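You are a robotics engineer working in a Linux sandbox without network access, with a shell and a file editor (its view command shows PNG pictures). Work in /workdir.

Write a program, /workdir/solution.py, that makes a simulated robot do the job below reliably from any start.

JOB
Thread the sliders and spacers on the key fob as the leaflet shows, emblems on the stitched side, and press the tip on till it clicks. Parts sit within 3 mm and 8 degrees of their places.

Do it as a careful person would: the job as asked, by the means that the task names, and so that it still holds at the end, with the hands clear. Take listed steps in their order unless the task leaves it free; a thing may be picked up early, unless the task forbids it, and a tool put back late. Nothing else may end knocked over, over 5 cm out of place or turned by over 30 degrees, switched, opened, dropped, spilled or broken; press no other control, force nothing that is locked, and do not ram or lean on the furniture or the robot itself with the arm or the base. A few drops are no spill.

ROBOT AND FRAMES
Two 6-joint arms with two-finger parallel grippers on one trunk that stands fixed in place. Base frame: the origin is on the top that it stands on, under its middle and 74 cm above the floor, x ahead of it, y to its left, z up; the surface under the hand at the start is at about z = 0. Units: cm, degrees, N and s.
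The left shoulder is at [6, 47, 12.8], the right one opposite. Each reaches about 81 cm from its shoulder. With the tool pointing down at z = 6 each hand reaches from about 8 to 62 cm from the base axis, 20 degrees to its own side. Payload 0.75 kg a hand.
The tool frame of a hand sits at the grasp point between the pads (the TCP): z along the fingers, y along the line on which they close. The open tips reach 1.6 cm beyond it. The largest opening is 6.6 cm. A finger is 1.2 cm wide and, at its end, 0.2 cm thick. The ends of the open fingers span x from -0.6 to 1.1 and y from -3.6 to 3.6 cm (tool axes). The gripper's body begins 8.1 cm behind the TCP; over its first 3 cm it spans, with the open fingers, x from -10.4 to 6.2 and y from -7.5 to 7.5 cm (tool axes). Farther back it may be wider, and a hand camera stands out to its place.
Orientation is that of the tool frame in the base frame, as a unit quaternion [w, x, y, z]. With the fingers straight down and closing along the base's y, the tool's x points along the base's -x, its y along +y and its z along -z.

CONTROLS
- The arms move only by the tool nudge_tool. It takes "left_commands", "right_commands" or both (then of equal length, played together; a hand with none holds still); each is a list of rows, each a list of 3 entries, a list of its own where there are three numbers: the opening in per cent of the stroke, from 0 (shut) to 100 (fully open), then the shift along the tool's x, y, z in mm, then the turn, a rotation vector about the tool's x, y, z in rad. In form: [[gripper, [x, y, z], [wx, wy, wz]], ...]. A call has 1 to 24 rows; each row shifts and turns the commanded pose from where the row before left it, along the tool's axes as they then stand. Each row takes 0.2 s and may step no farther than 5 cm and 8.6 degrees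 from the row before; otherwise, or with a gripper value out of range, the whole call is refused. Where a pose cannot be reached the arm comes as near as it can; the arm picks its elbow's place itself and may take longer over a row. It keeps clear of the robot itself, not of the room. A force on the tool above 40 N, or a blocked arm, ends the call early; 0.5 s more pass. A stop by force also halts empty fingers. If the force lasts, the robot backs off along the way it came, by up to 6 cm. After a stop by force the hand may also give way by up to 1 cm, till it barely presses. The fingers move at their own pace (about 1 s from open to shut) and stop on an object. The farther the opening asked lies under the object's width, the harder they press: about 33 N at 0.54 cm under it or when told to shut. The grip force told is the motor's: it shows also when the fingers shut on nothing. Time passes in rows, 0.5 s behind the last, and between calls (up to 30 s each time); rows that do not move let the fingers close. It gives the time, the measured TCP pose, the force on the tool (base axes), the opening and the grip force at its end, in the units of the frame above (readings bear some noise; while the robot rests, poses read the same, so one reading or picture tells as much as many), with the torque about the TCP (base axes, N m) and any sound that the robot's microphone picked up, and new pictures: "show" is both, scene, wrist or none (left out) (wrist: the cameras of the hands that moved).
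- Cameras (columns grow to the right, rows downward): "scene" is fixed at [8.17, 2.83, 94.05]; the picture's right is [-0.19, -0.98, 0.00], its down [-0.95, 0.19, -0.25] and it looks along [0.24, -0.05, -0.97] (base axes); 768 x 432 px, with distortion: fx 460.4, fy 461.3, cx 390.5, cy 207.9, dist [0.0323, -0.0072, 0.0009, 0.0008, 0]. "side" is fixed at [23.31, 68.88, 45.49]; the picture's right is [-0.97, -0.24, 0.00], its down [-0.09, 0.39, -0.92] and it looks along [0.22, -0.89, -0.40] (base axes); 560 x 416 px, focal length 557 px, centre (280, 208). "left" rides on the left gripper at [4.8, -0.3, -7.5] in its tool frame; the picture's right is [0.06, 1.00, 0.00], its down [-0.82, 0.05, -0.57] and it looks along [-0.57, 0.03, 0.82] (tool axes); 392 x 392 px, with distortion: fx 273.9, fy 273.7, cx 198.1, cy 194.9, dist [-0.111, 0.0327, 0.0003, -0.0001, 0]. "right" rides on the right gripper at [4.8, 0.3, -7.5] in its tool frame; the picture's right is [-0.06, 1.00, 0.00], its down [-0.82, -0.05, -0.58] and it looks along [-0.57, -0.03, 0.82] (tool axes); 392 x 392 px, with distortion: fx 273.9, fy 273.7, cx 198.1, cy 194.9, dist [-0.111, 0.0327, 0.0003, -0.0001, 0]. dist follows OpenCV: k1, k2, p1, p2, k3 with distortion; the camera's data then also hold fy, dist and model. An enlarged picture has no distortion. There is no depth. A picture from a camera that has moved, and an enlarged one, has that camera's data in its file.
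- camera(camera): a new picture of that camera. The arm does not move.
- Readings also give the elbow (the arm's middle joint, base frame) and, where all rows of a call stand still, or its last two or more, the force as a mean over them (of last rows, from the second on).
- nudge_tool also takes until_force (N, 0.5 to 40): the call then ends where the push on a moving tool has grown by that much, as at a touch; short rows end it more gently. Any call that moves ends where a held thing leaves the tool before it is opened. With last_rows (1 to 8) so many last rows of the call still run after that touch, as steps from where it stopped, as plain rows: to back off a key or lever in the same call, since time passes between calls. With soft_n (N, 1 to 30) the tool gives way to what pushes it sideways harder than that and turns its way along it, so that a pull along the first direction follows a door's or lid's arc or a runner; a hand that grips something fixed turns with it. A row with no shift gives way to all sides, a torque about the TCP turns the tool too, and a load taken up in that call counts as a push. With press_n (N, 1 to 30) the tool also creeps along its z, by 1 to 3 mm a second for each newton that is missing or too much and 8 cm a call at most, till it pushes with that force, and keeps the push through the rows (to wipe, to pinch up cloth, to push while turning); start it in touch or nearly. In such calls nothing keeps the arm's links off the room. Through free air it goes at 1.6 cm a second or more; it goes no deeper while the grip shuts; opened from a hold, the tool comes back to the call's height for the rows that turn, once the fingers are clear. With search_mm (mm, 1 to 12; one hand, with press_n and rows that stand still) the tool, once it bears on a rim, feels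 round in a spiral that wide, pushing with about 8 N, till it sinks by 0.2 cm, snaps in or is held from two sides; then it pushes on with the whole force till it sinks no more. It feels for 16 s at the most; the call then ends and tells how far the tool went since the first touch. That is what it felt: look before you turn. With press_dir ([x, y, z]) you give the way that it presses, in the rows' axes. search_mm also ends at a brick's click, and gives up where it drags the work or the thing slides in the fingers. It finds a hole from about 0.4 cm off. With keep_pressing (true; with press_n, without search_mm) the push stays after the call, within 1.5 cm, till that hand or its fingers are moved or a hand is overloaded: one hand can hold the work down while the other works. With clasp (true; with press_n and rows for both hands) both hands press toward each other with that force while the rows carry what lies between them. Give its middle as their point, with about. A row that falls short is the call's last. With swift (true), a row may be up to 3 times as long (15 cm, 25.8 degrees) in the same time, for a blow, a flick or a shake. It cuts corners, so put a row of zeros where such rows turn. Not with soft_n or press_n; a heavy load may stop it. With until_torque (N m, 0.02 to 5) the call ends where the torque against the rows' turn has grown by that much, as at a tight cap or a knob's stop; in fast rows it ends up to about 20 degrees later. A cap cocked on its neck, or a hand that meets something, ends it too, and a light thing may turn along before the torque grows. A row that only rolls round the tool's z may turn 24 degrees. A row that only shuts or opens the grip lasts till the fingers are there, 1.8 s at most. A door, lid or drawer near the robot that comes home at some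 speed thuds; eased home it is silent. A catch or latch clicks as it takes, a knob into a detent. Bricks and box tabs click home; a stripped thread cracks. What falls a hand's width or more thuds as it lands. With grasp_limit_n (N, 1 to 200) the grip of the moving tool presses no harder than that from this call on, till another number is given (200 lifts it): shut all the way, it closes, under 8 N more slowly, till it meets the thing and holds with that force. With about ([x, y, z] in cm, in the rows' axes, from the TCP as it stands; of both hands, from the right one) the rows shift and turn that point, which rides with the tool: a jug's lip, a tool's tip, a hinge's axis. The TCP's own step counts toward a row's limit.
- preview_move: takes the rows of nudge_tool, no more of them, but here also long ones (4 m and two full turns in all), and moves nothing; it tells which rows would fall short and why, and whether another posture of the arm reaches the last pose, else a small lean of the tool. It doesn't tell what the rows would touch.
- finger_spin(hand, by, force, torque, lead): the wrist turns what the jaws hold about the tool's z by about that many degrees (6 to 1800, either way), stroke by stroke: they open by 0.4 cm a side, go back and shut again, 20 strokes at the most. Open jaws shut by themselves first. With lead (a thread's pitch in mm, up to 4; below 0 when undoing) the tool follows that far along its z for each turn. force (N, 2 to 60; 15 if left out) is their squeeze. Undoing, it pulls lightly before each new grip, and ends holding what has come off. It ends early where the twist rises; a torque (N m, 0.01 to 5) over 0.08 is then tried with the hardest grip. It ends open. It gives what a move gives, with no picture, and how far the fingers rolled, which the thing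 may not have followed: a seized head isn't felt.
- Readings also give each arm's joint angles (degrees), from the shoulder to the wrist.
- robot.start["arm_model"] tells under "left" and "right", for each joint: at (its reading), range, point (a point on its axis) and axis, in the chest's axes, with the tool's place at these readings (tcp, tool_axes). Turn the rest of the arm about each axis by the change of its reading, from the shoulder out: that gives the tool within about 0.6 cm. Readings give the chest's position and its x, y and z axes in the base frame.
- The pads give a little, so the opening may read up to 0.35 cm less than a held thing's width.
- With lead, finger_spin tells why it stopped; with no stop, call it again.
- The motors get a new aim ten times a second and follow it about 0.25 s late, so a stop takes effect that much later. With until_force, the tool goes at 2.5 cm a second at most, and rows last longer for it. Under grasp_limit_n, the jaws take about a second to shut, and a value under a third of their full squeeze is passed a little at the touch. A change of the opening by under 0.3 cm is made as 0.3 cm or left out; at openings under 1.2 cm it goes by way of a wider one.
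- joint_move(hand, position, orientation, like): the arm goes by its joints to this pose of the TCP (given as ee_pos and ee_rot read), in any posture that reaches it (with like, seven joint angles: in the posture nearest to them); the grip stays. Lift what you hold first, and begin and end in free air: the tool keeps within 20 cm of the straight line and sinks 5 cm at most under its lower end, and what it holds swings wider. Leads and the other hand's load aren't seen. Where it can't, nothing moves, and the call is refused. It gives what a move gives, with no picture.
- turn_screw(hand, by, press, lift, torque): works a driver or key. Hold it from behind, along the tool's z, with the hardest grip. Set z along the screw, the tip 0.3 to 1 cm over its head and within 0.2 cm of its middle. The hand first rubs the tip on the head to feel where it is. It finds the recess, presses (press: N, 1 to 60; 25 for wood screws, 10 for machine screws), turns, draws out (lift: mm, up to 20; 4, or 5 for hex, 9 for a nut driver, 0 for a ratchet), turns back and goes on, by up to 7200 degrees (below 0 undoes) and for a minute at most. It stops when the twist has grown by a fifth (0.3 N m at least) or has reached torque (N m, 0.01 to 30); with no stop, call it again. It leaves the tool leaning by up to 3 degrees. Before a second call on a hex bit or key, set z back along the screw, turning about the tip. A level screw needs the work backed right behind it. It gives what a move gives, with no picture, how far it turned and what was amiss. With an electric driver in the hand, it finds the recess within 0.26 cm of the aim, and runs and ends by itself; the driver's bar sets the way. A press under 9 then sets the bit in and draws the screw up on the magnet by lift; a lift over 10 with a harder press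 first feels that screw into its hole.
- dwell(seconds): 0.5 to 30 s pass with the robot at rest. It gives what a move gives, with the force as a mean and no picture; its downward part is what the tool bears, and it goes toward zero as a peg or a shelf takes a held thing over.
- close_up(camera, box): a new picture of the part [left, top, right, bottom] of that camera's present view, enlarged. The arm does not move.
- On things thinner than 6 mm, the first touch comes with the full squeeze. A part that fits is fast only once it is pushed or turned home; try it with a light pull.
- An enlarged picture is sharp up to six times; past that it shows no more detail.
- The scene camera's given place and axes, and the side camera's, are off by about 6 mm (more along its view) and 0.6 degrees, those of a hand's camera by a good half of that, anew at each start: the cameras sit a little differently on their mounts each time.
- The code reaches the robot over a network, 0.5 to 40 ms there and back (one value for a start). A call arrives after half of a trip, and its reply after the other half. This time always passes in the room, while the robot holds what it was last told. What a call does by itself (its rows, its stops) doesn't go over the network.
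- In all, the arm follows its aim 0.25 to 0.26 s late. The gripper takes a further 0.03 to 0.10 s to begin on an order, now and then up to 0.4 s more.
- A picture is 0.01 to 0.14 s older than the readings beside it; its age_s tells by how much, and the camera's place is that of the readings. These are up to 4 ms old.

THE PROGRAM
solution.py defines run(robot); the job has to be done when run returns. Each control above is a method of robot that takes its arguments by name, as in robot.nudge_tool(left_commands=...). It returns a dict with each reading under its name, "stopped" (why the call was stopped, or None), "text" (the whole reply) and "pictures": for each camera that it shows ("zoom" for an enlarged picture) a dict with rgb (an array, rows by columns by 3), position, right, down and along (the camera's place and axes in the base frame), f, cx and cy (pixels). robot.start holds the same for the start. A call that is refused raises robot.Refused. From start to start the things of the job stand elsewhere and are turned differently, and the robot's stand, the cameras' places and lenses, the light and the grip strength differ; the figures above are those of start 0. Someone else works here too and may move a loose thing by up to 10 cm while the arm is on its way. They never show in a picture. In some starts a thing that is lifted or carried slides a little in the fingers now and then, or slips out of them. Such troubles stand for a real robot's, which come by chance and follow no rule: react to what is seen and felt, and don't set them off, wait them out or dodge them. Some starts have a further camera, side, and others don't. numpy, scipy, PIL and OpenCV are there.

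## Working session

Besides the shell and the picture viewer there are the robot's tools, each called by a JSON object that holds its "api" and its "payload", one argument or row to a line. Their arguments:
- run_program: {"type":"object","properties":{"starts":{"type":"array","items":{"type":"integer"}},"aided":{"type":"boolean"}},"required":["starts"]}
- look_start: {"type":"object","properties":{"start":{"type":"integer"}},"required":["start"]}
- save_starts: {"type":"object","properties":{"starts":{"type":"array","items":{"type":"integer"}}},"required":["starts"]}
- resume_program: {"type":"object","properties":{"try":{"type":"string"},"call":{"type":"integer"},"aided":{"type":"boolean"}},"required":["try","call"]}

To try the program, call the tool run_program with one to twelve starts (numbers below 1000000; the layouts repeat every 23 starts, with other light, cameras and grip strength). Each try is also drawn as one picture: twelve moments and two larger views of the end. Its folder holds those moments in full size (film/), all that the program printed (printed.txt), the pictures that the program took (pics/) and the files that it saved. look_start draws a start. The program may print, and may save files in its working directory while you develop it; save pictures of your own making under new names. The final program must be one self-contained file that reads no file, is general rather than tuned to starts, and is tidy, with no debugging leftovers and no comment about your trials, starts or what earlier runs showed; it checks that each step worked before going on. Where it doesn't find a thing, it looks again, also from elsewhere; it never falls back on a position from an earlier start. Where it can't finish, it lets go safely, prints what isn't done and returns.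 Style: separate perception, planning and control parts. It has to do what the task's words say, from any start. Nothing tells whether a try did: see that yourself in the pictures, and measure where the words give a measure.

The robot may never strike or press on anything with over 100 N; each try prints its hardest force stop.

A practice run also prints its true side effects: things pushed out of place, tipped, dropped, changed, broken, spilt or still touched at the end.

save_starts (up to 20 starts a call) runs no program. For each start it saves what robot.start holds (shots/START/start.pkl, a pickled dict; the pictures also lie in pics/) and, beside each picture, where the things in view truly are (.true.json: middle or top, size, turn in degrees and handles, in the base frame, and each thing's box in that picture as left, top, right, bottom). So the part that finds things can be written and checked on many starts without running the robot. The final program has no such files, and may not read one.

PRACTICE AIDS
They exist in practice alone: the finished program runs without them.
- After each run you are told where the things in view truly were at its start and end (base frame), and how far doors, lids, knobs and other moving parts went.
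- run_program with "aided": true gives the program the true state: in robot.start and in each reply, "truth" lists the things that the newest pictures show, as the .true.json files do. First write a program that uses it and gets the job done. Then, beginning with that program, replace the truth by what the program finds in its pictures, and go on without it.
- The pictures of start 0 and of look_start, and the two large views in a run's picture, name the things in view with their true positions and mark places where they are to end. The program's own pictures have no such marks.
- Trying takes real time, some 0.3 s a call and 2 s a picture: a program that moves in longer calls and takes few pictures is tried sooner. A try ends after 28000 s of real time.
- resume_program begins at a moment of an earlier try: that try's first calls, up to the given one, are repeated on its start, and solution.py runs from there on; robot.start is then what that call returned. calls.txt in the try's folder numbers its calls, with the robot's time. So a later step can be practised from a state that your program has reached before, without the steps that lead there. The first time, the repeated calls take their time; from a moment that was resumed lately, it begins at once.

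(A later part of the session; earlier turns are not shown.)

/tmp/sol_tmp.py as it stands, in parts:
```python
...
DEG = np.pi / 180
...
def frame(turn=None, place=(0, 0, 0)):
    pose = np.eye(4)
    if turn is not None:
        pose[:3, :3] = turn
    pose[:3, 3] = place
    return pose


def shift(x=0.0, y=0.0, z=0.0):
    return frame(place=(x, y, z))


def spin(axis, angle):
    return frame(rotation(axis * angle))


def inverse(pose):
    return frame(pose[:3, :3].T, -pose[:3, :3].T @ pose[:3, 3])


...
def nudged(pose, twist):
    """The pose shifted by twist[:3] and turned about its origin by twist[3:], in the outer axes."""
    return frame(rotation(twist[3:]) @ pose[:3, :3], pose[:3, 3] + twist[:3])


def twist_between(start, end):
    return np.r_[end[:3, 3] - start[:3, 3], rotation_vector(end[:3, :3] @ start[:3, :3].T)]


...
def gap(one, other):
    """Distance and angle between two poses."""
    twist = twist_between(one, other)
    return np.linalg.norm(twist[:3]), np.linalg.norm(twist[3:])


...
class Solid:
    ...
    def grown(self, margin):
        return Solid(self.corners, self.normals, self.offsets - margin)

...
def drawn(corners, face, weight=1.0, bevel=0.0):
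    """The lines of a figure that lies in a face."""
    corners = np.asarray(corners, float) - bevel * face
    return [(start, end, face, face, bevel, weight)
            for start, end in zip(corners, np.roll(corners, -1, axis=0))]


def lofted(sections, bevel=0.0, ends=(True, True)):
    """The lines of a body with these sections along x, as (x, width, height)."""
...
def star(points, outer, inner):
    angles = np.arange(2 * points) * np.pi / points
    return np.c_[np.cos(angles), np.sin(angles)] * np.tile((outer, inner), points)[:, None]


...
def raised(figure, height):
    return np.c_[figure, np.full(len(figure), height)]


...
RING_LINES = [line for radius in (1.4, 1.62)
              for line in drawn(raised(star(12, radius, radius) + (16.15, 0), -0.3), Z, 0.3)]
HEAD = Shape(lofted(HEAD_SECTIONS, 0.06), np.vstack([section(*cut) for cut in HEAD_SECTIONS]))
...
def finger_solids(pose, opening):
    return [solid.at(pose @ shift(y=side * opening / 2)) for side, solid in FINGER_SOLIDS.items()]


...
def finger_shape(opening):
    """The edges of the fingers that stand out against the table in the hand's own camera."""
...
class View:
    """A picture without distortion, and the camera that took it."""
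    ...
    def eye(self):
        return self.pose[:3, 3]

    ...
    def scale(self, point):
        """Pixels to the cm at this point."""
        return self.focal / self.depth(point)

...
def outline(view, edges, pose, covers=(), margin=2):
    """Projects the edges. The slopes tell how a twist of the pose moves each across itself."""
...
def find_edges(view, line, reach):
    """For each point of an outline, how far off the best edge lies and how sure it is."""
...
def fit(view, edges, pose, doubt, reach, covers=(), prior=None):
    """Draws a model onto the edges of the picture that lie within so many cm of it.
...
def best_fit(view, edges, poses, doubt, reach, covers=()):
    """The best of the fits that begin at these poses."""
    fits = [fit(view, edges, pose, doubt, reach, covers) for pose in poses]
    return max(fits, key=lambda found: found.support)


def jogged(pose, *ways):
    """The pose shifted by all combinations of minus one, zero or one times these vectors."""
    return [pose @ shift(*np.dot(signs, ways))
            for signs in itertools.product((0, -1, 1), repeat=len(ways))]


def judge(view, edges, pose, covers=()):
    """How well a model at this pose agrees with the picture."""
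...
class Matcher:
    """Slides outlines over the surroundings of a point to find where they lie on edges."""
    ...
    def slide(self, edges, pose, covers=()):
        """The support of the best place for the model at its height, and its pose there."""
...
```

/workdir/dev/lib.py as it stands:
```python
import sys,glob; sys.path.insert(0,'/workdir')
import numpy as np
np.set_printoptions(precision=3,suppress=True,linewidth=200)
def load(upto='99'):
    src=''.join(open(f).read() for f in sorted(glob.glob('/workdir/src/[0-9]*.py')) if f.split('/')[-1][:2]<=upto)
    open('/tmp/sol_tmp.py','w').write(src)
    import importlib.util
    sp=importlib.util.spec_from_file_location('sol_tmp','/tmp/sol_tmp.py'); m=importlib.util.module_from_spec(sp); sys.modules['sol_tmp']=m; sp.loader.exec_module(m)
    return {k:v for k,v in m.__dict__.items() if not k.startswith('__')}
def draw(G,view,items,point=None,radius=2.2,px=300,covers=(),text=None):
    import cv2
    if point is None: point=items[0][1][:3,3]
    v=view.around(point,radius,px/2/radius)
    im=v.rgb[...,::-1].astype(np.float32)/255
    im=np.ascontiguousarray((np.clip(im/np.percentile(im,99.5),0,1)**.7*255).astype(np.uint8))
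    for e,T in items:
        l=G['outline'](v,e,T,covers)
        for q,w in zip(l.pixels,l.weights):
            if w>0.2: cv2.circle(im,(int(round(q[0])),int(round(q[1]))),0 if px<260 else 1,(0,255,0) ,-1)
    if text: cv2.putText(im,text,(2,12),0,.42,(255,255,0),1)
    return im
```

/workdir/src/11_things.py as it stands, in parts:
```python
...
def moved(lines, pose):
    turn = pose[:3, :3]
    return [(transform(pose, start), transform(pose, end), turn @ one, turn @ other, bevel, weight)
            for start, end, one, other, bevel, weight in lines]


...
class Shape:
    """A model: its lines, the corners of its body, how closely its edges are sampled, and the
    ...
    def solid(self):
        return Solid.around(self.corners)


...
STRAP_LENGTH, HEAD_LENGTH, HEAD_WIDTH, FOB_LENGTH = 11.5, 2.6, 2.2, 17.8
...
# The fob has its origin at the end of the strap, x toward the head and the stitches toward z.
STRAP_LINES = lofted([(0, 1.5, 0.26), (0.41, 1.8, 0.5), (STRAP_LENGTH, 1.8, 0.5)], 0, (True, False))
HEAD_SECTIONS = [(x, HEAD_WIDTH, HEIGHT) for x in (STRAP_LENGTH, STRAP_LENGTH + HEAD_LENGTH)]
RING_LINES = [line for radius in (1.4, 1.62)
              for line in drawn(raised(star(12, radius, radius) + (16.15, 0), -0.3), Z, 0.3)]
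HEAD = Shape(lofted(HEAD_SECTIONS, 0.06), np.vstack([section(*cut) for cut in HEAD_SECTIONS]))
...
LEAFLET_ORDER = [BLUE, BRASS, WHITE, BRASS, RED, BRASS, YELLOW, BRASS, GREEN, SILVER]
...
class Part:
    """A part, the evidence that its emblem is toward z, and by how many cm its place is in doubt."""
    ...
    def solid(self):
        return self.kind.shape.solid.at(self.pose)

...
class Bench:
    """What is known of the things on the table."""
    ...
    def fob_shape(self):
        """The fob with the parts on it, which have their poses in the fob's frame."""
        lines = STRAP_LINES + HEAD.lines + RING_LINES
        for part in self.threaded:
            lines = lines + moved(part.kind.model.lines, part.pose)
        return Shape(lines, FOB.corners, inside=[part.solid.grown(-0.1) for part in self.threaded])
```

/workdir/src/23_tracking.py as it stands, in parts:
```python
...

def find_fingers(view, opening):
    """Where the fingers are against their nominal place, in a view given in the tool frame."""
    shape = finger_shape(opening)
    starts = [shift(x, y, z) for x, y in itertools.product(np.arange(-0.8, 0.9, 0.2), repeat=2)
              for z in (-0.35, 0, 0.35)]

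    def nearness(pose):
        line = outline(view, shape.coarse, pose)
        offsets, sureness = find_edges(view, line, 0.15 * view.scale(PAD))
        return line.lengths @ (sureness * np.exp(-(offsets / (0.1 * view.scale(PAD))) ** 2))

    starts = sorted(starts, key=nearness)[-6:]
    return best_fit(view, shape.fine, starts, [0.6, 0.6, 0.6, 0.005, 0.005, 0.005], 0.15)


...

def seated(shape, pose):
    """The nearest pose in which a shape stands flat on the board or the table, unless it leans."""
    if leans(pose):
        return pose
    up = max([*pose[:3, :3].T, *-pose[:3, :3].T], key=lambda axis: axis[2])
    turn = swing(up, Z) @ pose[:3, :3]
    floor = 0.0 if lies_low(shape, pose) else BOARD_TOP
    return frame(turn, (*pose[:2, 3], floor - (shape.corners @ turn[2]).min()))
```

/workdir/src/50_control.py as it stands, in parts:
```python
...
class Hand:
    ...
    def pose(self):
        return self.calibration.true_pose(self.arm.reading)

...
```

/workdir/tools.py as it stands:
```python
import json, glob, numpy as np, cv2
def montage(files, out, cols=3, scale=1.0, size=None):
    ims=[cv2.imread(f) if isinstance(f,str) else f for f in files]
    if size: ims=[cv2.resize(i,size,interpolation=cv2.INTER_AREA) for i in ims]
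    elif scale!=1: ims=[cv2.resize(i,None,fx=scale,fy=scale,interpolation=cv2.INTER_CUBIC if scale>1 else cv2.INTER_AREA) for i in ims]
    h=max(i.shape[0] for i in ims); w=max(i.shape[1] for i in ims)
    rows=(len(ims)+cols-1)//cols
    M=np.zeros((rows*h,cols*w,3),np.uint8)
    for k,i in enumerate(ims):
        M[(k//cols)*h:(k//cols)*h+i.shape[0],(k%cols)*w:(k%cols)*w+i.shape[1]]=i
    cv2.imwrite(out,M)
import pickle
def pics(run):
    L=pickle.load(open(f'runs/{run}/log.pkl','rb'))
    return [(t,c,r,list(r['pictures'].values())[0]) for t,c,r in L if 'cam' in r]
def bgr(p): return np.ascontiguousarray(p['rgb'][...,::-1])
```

View /workdir/v/a.png

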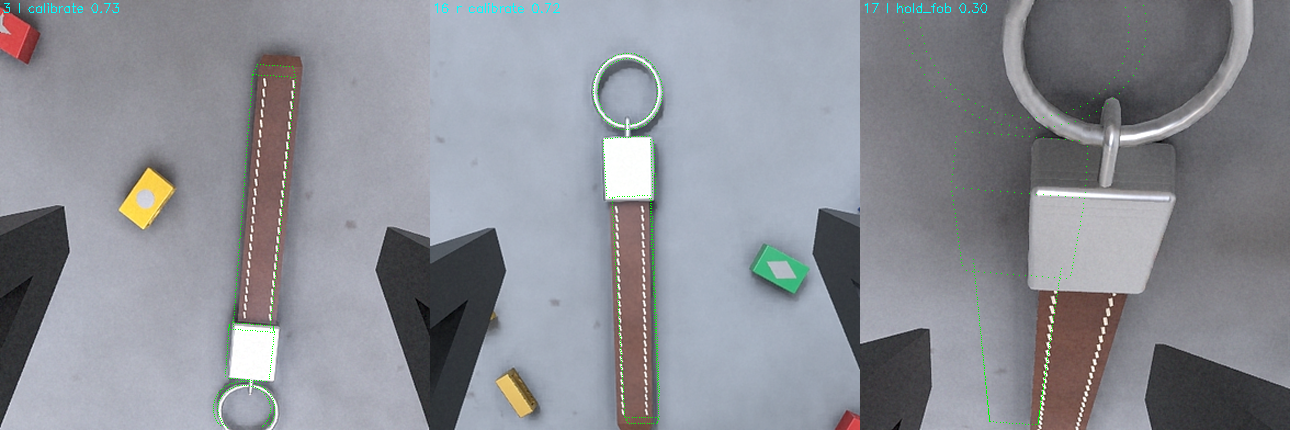

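```bash
cd /workdir && python3 - <<'E'
import re
def sub(f,a,b,c=1):
    s=open(f).read(); assert a in s,(f,a); open(f,'w').write(s.replace(a,b,c))
sub('src/11_things.py','''STRAP_LINES = lofted([(0, 1.5, 0.26), (0.41, 1.8, 0.5), (STRAP_LENGTH, 1.8, 0.5)], 0, (True, False))
''','''STRAP_LINES = lofted([(0, 1.5, 0.26), (0.41, 1.8, 0.5), (STRAP_LENGTH, 1.8, 0.5)], 0, (True, False))
STRAP_LINES += [(np.array([0.95, y, 0.27]), np.array([11.25, y, 0.27]), Z, Z, 0.0, 0.5)
                for y in (-0.64, -0.56, 0.56, 0.64)]
''')
s=open('src/23_tracking.py').read()
a=s.index('def find_fingers'); b=s.index('def seated')
s=s[:a]+'''def spread_out(pose, *ways):
    """The pose shifted over a grid. Each way is a step and how many cm to go on either side."""
    lines = [np.outer(np.arange(-count, count + 1), step)
             for step, count in ((step, round(far / np.linalg.norm(step))) for step, far in ways)]
    return [pose @ shift(*sum(steps)) for steps in itertools.product(*lines)]


def search(view, shape, starts, doubt, covers=(), reach=0.18):
    """The best fit among those that begin at the most promising of many poses."""
    def promise(pose):
        line = outline(view, shape.coarse, pose, covers)
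        if not len(line.pixels):
            return 0.0
        width = max(reach * view.scale(pose[:3, 3]), 2.0)
        offsets, sureness = find_edges(view, line, width)
        return line.lengths @ (sureness * np.exp(-(1.5 * offsets / width) ** 2) - 0.15)

    return best_fit(view, shape.fine, sorted(starts, key=promise)[-6:], doubt, reach, covers)


def find_fingers(view, opening):
    """Where the fingers are against their nominal place, in a view given in the tool frame."""
    starts = spread_out(np.eye(4), (0.2 * X, 0.8), (0.2 * Y, 0.8), (0.35 * Z, 0.7))
    return search(view, finger_shape(opening), starts, np.repeat([0.6, 0.005], 3))


def find_bench(view, bench, covers):
    """Fits all that lies on the bench as one, in the fob's frame, in a view whose pose is unsure."""
    shape, middle = bench.shape(), shift(FOB_LENGTH / 2)
    matcher = Matcher(view, (bench.fob @ middle)[:3, 3], 16, 4.5, 8)
    tries = [matcher.slide(shape.coarse, bench.fob @ middle @ shift(z=rise) @ spin(Z, turn * DEG)
                           @ inverse(middle), covers)
             for turn in range(-8, 9, 2) for rise in (-2, -1, 0, 1, 2)]
    poses = [pose for _, pose in sorted(tries, key=lambda found: -found[0])[:4]]
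    doubt = np.repeat([2, 0.1], 3)
    first = best_fit(view, shape.coarse, poses, doubt, 0.9, covers)
    return best_fit(view, shape.fine, jogged(first.pose, 0.3 * X, 0.3 * Y), doubt, 0.3, covers)


def track(view, shape, pose, doubt, covers, *ways):
    """Fits a shape that is expected at this pose, but may be off it in these ways."""
    first = search(view, shape, spread_out(pose, *ways), doubt, covers)
    return fit(view, shape.fine, first.pose, doubt, 0.06, covers, prior=pose)


'''+s[b:]
open('src/23_tracking.py','w').write(s)
sub('src/11_things.py','''inside=[part.solid.grown(-0.1) for part in self.threaded])
''','''inside=[part.solid.grown(-0.1) for part in self.threaded])

    def shape(self):
        """The fob and the loose parts as one shape, in the fob's frame."""
        fob = self.fob_shape()
        lines = [line for part in self.loose
                 for line in moved(part.kind.shape.lines, inverse(self.fob) @ part.pose)]
        return Shape(fob.lines + lines, step=0.1, inside=fob.inside)
''')
E
cat > dev/f1.py <<'E'
import sys; sys.path.insert(0,'/workdir/dev')
from lib import *; import show,time,cv2
from tools import montage
G=load('30'); globals().update(G)
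KINDS={k.name:k for k in LEAFLET_ORDER}
def unpack(l):
    v=View(*l['view']); b=l['bench']
    bench=Bench(b['board'],b['leaflet'],b['fob'],[Part(KINDS[n],p,e,d) for n,p,e,d in b['loose']],[Part(KINDS[n],p) for n,p in b['threaded']])
    hand=v.pose@inverse(l['mount'])
    return v,bench,hand,finger_solids(hand,l['op'])
def over(v,items,covers=(),px=430,text=''):
    l=dict(view=(v.rgb,),h='-',tag=text,draw=[])
    for e,T in items:
        o=outline(v,e,T,covers); l['draw'].append((o.pixels[o.weights>.1],0))
    return show.pic(l,0,px)
def tw(t): return f"{t[:3].round(2)} {(t[3:]/DEG).round(1)}"
if __name__=='__main__':
    ims=[]; fits=[]
    for run,idx in (('009_start1',(3,19,20,21)),('009_start7',(3,16,17))):
        L=show.log(run)['looks']
        for i in idx:
            v,bench,hand,cov=unpack(L[i-1]); t=time.time()
            if L[i-1]['tag']=='calibrate':
                f=find_bench(v,bench,cov); sh=bench.shape()
            else:
                sh=bench.fob_shape()
                mid=shift(12)
                f=track(v,sh,bench.fob,[1,1,1,.06,.06,.06],cov,(0.3*Y,1.8),(0.4*X,1.2),(0.5*Z,1.0))
            print(run,i,round(f.share,2),round(f.length,1),tw(twist_between(bench.fob,f.pose)),round(time.time()-t,1))
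            ims.append(over(v,[(sh.fine,f.pose)],cov,325)); fits.append((v,f.pose,cov))
    montage(ims,'/workdir/v/a.png',4)
    import pickle; pickle.dump([((v.rgb,v.pose,v.focal,v.centre),p) for v,p,c in fits],open('/tmp/fits.pkl','wb'))
E
OMP_NUM_THREADS=1 python3 dev/f1.py
```

```text
009_start1 3 0.86 61.9 [ 0.68 -0.08 -0.57] [ 0.5 -1.5 -0.4] 0.5
009_start1 19 0.79 84.8 [-0.67 -0.72 -0.31] [ 1.5  0.9 -3.2] 0.6
009_start1 20 0.66 27.6 [-0.58  0.4   0.18] [ 0.1 -1.5  0.5] 0.8
009_start1 21 0.54 24.1 [-0.36  0.81  0.4 ] [-0.4 -1.3 -0.1] 0.8
009_start7 3 0.92 69.5 [-1.83  1.08  0.43] [-0.1  5.2 -0.2] 0.5
009_start7 16 0.9 72.0 [-1.9  -0.26  0.39] [-4.   4.3 -2.9] 0.5
009_start7 17 0.53 21.8 [0.88 0.37 1.35] [-3.   2.8 -0.8] 0.8
```

View /workdir/v/a.png

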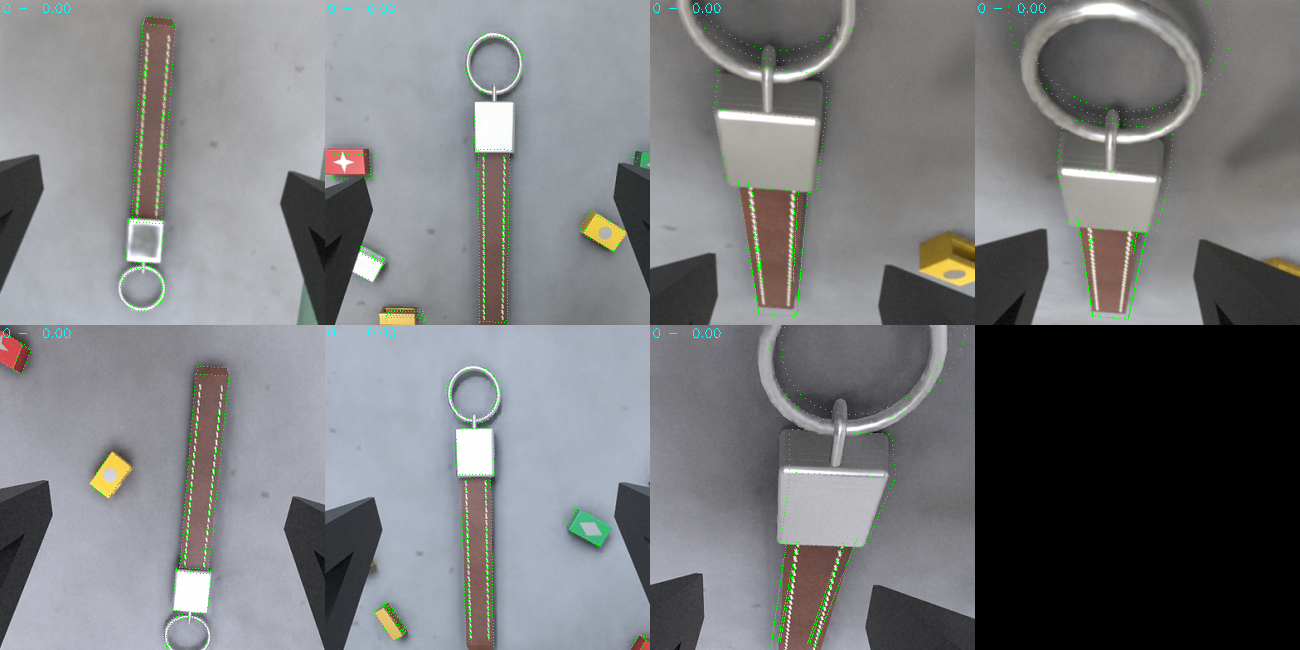

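```bash
cd /workdir && cat > dev/f2.py <<'E'
from f1 import *
ims=[]; fits=[]
C=shift(12.5)
sh=Shape(moved(STRAP_LINES+HEAD.lines,inverse(C)))
ring=Shape(moved(RING_LINES,inverse(C)))
for run,idx in (('009_start1',(20,21)),('009_start7',(17,))):
    L=show.log(run)['looks']
    for i in idx:
        v,bench,hand,cov=unpack(L[i-1]); t=time.time()
        st=[p@spin(Z,a*DEG)@spin(Y,b*DEG) for p in spread_out(bench.fob@C,(0.2*Y,1.6),(0.3*X,.9),(0.4*Z,.8)) for a in (-2,0,2) for b in (-2,0,2)]
        f=search(v,sh,st,[1,1,1,.06,.06,.06],cov)
        f=fit(v,sh.fine,f.pose,[1,1,1,.06,.06,.06],.06,cov)
        print(run,i,round(f.share,2),round(f.length,1),tw(twist_between(bench.fob@C,f.pose)),round(time.time()-t,1))
        ims.append(over(v,[(sh.fine,f.pose),(ring.fine,f.pose)],cov,430)); fits.append(((v.rgb,v.pose,v.focal,v.centre),f.pose@inverse(C)))
montage(ims,'/workdir/v/a.png',3)
import pickle; pickle.dump(fits,open('/tmp/fits2.pkl','wb'))
E
cd dev; OMP_NUM_THREADS=1 python3 f2.py
```

```text
009_start1 20 0.9 24.4 [-0.77 -0.24 -0.17] [ 1.1 -1.3  0.3] 8.5
009_start1 21 0.86 20.3 [-0.45 -0.13 -0.1 ] [-0.1 -0.9 -0.1] 8.8
009_start7 17 0.91 17.9 [0.97 0.3  0.64] [-2.9  1.2  1.7] 8.6
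```

View /workdir/v/a.png

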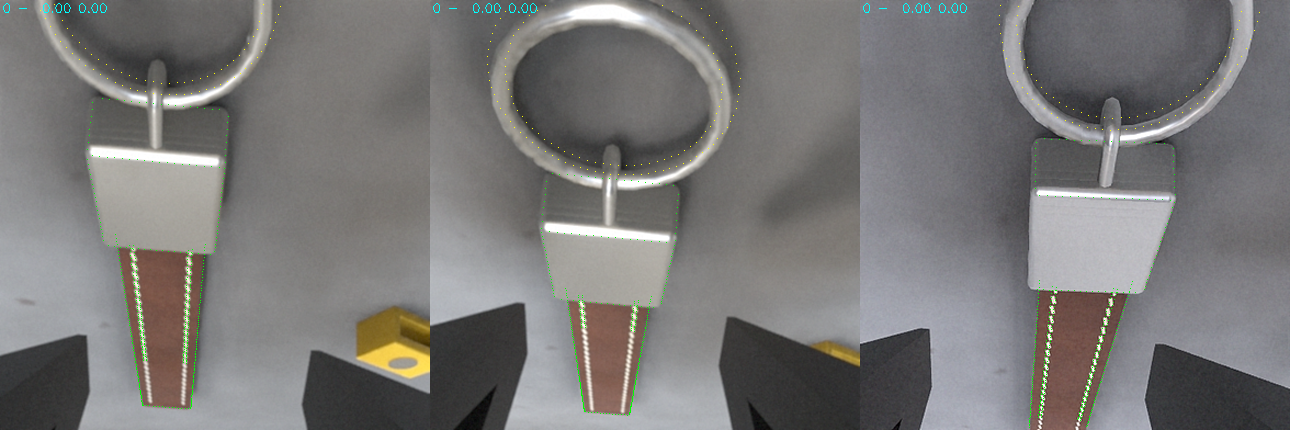

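```bash
cd /workdir/dev && cat > f3.py <<'E'
from f1 import *
import pickle
F=pickle.load(open('/tmp/fits2.pkl','rb')); F1=pickle.load(open('/tmp/fits.pkl','rb'))
F+= [F1[i] for i in (0,1,4,5)]
F=[(View(*v),p) for v,p in F]
def ring(cx,z,r0,r1): return Shape([l for r in (r0,r1) for l in drawn(raised(star(12,r,r)+(cx,0),z),Z,0.3)])
def sc(q): 
    e=ring(*q).fine; return [judge(v,e,p).share for v,p in F]
res=[]
for cx in (16.05,16.15,16.25):
  for z in (-0.3,-0.15,0,0.1):
    for r0,r1 in ((1.4,1.62),(1.35,1.62),(1.37,1.66),(1.3,1.6)):
        res.append((np.mean(sc((cx,z,r0,r1))),cx,z,r0,r1))
res.sort(); print(np.array(res[-4:]))
from scipy.optimize import minimize
r=minimize(lambda q:-np.mean(sc(q)),res[-1][1:],method='Nelder-Mead',options=dict(initial_simplex=np.array(res[-1][1:])+np.r_[np.zeros((1,4)),0.04*np.eye(4)],maxfev=150))
print(r.x,np.array(sc(r.x)))
E
OMP_NUM_THREADS=1 python3 f3.py
```

```text
[[ 0.599 16.15  -0.3    1.4    1.62 ]
 [ 0.6   16.25  -0.3    1.4    1.62 ]
 [ 0.628 16.15  -0.15   1.35   1.62 ]
 [ 0.638 16.15  -0.15   1.4    1.62 ]]
[16.115 -0.19   1.382  1.553] [0.481 0.417 0.607 0.985 0.924 0.975 0.934]
```

```bash
cd /workdir/dev && cat > f3.py <<'E'
from f1 import *
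import pickle
F=pickle.load(open('/tmp/fits2.pkl','rb')); F1=pickle.load(open('/tmp/fits.pkl','rb'))
F+= [F1[i] for i in (0,1,4,5)]
F=[(View(*v),p) for v,p in F]
def ring(r0,r1): return Shape([l for r in (r0,r1) for l in drawn(raised(star(12,r,r),0),Z,1)])
ims=[]
for r0,r1 in ((1.4,1.62),(1.38,1.64)):
  for v,p in F:
    R=ring(r0,r1)
    f=best_fit(v,R.fine,[p@shift(16.15,0,z)@spin(Y,a*DEG) for z in (-.3,-.15,0) for a in (-10,0,10)],[.3,.3,.3,.3,.3,.01],0.15)
    print(r0,round(f.share,2),tw(twist_between(np.eye(4),inverse(p)@f.pose)))
    if r0==1.4: ims.append(over(v,[(R.fine,f.pose)],(),430))
montage(ims[:3],'/workdir/v/a.png',3)
E
OMP_NUM_THREADS=1 python3 f3.py
```

```text
1.4 0.83 [15.84  0.06 -0.42] [-0.2  4.4 -0.3]
1.4 0.78 [15.76  0.03 -0.32] [ 0.7  0.5 -0.2]
1.4 0.88 [15.74 -0.04 -0.35] [-1.1 -1.2  0.1]
1.4 0.99 [16.43  0.01 -0.99] [-0.9 -2.3  0.2]
1.4 0.88 [16.08 -0.03 -0.32] [ 11.7 -19.8  -1.1]
1.4 0.96 [16.43  0.01 -0.97] [-0.1  5.9 -0.6]
1.4 0.91 [16.39 -0.04 -1.23] [ 0.4 -1.2  0.1]
1.38 0.83 [15.73  0.08 -0.5 ] [-0.3  2.8 -0.2]
1.38 0.77 [15.73  0.05 -0.38] [-0.7  1.8  0.1]
1.38 0.89 [15.71 -0.05 -0.42] [-0.9 -0.4  0.2]
1.38 0.97 [16.46  0.01 -1.05] [-0.7 -1.7  0.3]
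1.38 0.75 [15.99  0.    0.24] [ 13.2 -27.4  -1.3]
1.38 0.85 [16.34 -0.01 -0.68] [-2.1  6.4 -0.6]
1.38 0.77 [16.09 -0.02 -0.09] [-11.7   3.9  -1.2]
```

View /workdir/v/a.png

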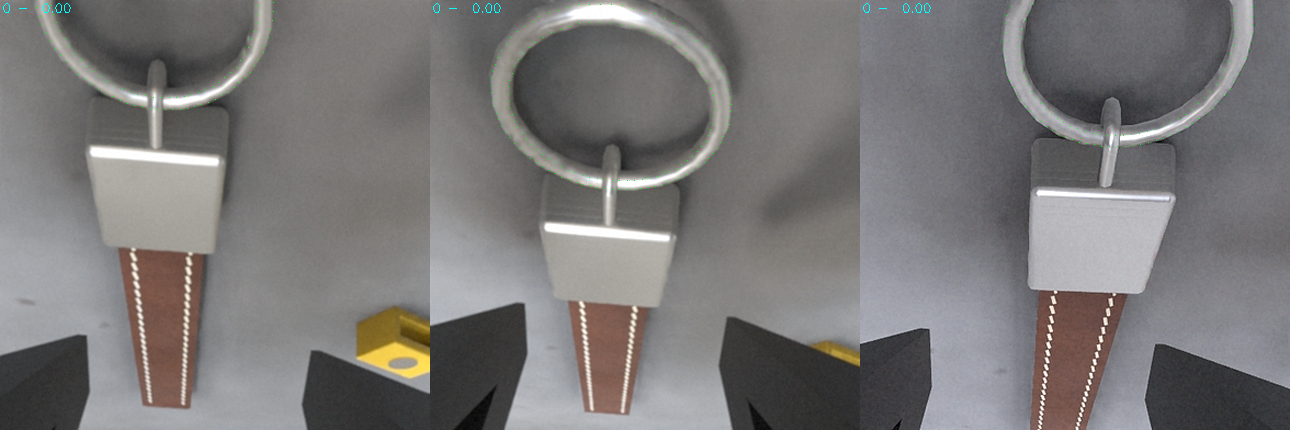

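```bash
cd /workdir/dev && cat > f3.py <<'E'
from f1 import *
import pickle
from scipy.optimize import least_squares
F=pickle.load(open('/tmp/fits2.pkl','rb')); F1=pickle.load(open('/tmp/fits.pkl','rb'))
F+= [F1[i] for i in (0,1,4,5)]
F=[(View(*v),p) for v,p in F]
def ring(cx,z,r0,r1,w=1): return [l for r in (r0,r1) for l in drawn(raised(star(12,r,r)+(cx,0),z),Z,w)]
def sc(q):
    e=Shape(STRAP_LINES+HEAD.lines+ring(*q,0.5)).fine
    return [fit(v,e,p,[1,1,1,.06,.06,.06],.1).share for v,p in F]
res=[]
for cx in (15.9,16.0,16.1,16.2):
  for z in (-0.4,-.3,-0.2,-.1,0):
    for R in (1.4,1.45,1.5):
        res.append((np.mean(sc((cx,z,R-.11,R+.11))),cx,z,R))
res.sort(); print(np.array(res[-6:])); _,cx,z,R=res[-1]; print(np.array(sc((cx,z,R-.11,R+.11))))
E
OMP_NUM_THREADS=1 python3 f3.py
```

```text
[[ 0.853 16.1   -0.1    1.45 ]
 [ 0.853 16.    -0.2    1.4  ]
 [ 0.855 16.1    0.     1.4  ]
 [ 0.858 16.1   -0.2    1.45 ]
 [ 0.868 16.    -0.1    1.45 ]
 [ 0.87  16.1    0.     1.45 ]]
[0.828 0.771 0.846 0.87  0.91  0.929 0.938]
```

```bash
cd /workdir && python3 - <<'E'
def sub(f,a,b,c=1):
    s=open(f).read(); assert a in s,(f,a); open(f,'w').write(s.replace(a,b,c))
sub('src/11_things.py','''for radius in (1.4, 1.62)
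              for line in drawn(raised(star(12, radius, radius) + (16.15, 0), -0.3), Z, 0.3)]''','''for radius in (1.33, 1.57)
              for line in drawn(raised(star(12, radius, radius) + (16.08, 0), 0), Z, 0.3)]''')
E
cd dev; cat > f4.py <<'E'
from f1 import *
import pickle
F=pickle.load(open('/tmp/fits2.pkl','rb'))
rng=np.random.default_rng(0)
for (vv,p),(run,i) in zip(F,(('009_start1',20),('009_start1',21),('009_start7',17))):
    v,bench,hand,cov=unpack(show.log(run)['looks'][i-1]); sh=bench.fob_shape(); C=shift(12.8)
    p=fit(v,sh.fine,p,[1,1,1,.06,.06,.06],.06,cov).pose
    for name,ways in (('a',((0.2*Y,1.0),(0.35*X,.7),(0.4*Z,.4))),('b',((0.3*Y,0.9),(0.4*X,.8))),('c',((0.15*Y,0.9),(0.3*X,.9)))):
        ok=[];t=time.time()
        for k in range(14):
            q=nudged(p@C,rng.normal(size=6)*np.repeat([0.35,1.2*DEG],3))@inverse(C)
            f=track(v,sh,q,[1,1,1,.06,.06,.06],cov,*ways)
            ok.append((gap(f.pose@C,p@C)[0],f.share))
        ok=np.array(ok); print(run,i,name,(ok[:,0]<.12).mean(),ok[ok[:,0]<.12,1].mean().round(2),ok[ok[:,0]>=.12].round(2).tolist(),round((time.time()-t)/14,2))
E
OMP_NUM_THREADS=1 python3 f4.py
```

```text
009_start1 20 a 0.6428571428571429 0.83 [[0.12, 0.77], [0.18, 0.62], [0.41, 0.72], [0.69, 0.71], [0.28, 0.7]] 0.42
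009_start1 20 b 0.35714285714285715 0.79 [[0.12, 0.57], [0.16, 0.78], [0.27, 0.71], [0.61, 0.47], [0.32, 0.66], [0.16, 0.78], [0.26, 0.7], [0.62, 0.58], [0.73, 0.47]] 0.26
009_start1 20 c 0.42857142857142855 0.77 [[0.31, 0.71], [0.43, 0.72], [0.28, 0.7], [0.3, 0.71], [0.25, 0.54], [0.16, 0.78], [0.28, 0.7], [0.16, 0.72]] 0.33
009_start1 21 a 0.7857142857142857 0.77 [[0.24, 0.71], [1.34, 0.4], [0.21, 0.7]] 0.44
009_start1 21 b 0.14285714285714285 0.79 [[0.49, 0.54], [0.21, 0.71], [0.61, 0.44], [0.37, 0.66], [0.93, 0.58], [0.37, 0.6], [0.58, 0.57], [0.25, 0.7], [0.2, 0.72], [0.42, 0.41], [0.14, 0.48], [0.32, 0.7]] 0.28
009_start1 21 c 0.2857142857142857 0.75 [[0.95, 0.57], [0.38, 0.47], [0.25, 0.57], [0.24, 0.69], [0.21, 0.58], [0.64, 0.61], [1.45, 0.38], [0.55, 0.53], [0.57, 0.59], [1.15, 0.56]] 0.37
009_start7 17 a 0.5 0.85 [[0.24, 0.79], [0.27, 0.83], [0.13, 0.72], [0.8, 0.73], [0.21, 0.56], [0.2, 0.71], [0.29, 0.82]] 0.41
009_start7 17 b 0.42857142857142855 0.86 [[0.34, 0.74], [0.13, 0.79], [0.15, 0.59], [0.48, 0.61], [0.48, 0.71], [0.48, 0.59], [0.37, 0.79], [0.85, 0.57]] 0.23
009_start7 17 c 0.42857142857142855 0.83 [[0.23, 0.72], [0.34, 0.74], [0.27, 0.83], [0.38, 0.73], [0.29, 0.82], [1.06, 0.46], [0.21, 0.78], [0.12, 0.67]] 0.31
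```

```bash
cd /workdir/dev; cat > f4.py <<'E'
from f1 import *
import pickle
F=pickle.load(open('/tmp/fits2.pkl','rb'))
def opened(view,point):
    k=int(0.13*view.scale(point))//2*2+3
    return View(cv2.morphologyEx(view.rgb,cv2.MORPH_OPEN,np.ones((k,k),np.uint8)),view.pose,view.focal,view.centre)
D=[1,1,1,.06,.06,.06]
plain=Shape(STRAP_LINES[:-4]+HEAD.lines+RING_LINES)
def hop(v,sh,f,cov,ways,n=3,reach=.12):
    for _ in range(n):
        g=best_fit(v,sh.fine,[f.pose@shift(*(s*w)) for w in ways for s in (-1,1)]+[f.pose],D,reach,cov)
        if g.support<f.support+.1: return max(f,g,key=lambda x:x.support)
        f=g
    return f
def A(v,sh,q,cov):
    f=search(opened(v,(q@shift(12))[:3,3]),plain,spread_out(q,(0.4*Y,.8),(0.4*X,.8),(0.5*Z,.5)),D,cov,0.35)
    return fit(v,sh.fine,f.pose,D,.1,cov)
def B(v,sh,q,cov): return hop(v,sh,A(v,sh,q,cov),cov,(.25*X,.25*Y,.25*Z))
def Cc(v,sh,q,cov): return hop(v,sh,search(v,sh,spread_out(q,(0.2*Y,1.0),(0.35*X,.7),(0.4*Z,.4)),D,cov),cov,(.25*X,.25*Y,.25*Z))
def E(v,sh,q,cov):
    f=search(v,sh,spread_out(q,(0.4*Y,.8),(0.4*X,.8),(0.5*Z,.5)),D,cov,0.35)
    return hop(v,sh,f,cov,(.3*X,.3*Y,.3*Z),reach=.2)
for (vv,p),(run,i) in zip(F,(('009_start1',20),('009_start1',21),('009_start7',17))):
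    v,bench,hand,cov=unpack(show.log(run)['looks'][i-1]); sh=bench.fob_shape(); C=shift(12.8)
    p=hop(v,sh,fit(v,sh.fine,p,D,.06,cov),cov,(.15*X,.15*Y,.15*Z)).pose
    for name,fn in (('A',A),('B',B),('C',Cc),('E',E)):
        ok=[];t=time.time();rng=np.random.default_rng(0)
        for k in range(14):
            q=nudged(p@C,rng.normal(size=6)*np.repeat([0.35,1.2*DEG],3))@inverse(C)
            f=fn(v,sh,q,cov); f=fit(v,sh.fine,f.pose,D,.06,cov,prior=q)
            ok.append((gap(f.pose@C,p@C)[0],f.share))
        ok=np.array(ok); print(run,i,name,(ok[:,0]<.12).mean().round(2),ok[ok[:,0]<.12,1].mean().round(2),ok[ok[:,0]>=.12].round(2).tolist(),round((time.time()-t)/14,2))
E
OMP_NUM_THREADS=1 python3 f4.py
```

```text
009_start1 20 A 0.79 0.83 [[0.72, 0.68], [0.42, 0.72], [0.42, 0.72]] 0.27
009_start1 20 B 0.79 0.83 [[0.72, 0.68], [0.42, 0.72], [0.42, 0.72]] 0.5
009_start1 20 C 0.79 0.83 [[0.41, 0.72], [0.68, 0.72], [0.27, 0.7]] 0.7
009_start1 20 E 1.0 0.83 [] 0.66
009_start1 21 A 0.64 0.79 [[0.18, 0.71], [0.33, 0.63], [0.32, 0.64], [0.57, 0.59], [0.21, 0.71]] 0.28
009_start1 21 B 0.86 0.79 [[0.32, 0.64], [0.56, 0.59]] 0.57
009_start1 21 C 0.64 0.79 [[0.26, 0.57], [0.25, 0.57], [0.32, 0.64], [0.32, 0.64], [0.31, 0.64]] 0.8
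009_start1 21 E 0.86 0.79 [[0.18, 0.61], [0.31, 0.64]] 0.75
009_start7 17 A 0.86 0.86 [[0.3, 0.78], [1.28, 0.58]] 0.25
009_start7 17 B 0.93 0.86 [[0.36, 0.74]] 0.47
009_start7 17 C 1.0 0.85 [] 0.62
009_start7 17 E 1.0 0.86 [] 0.56
```

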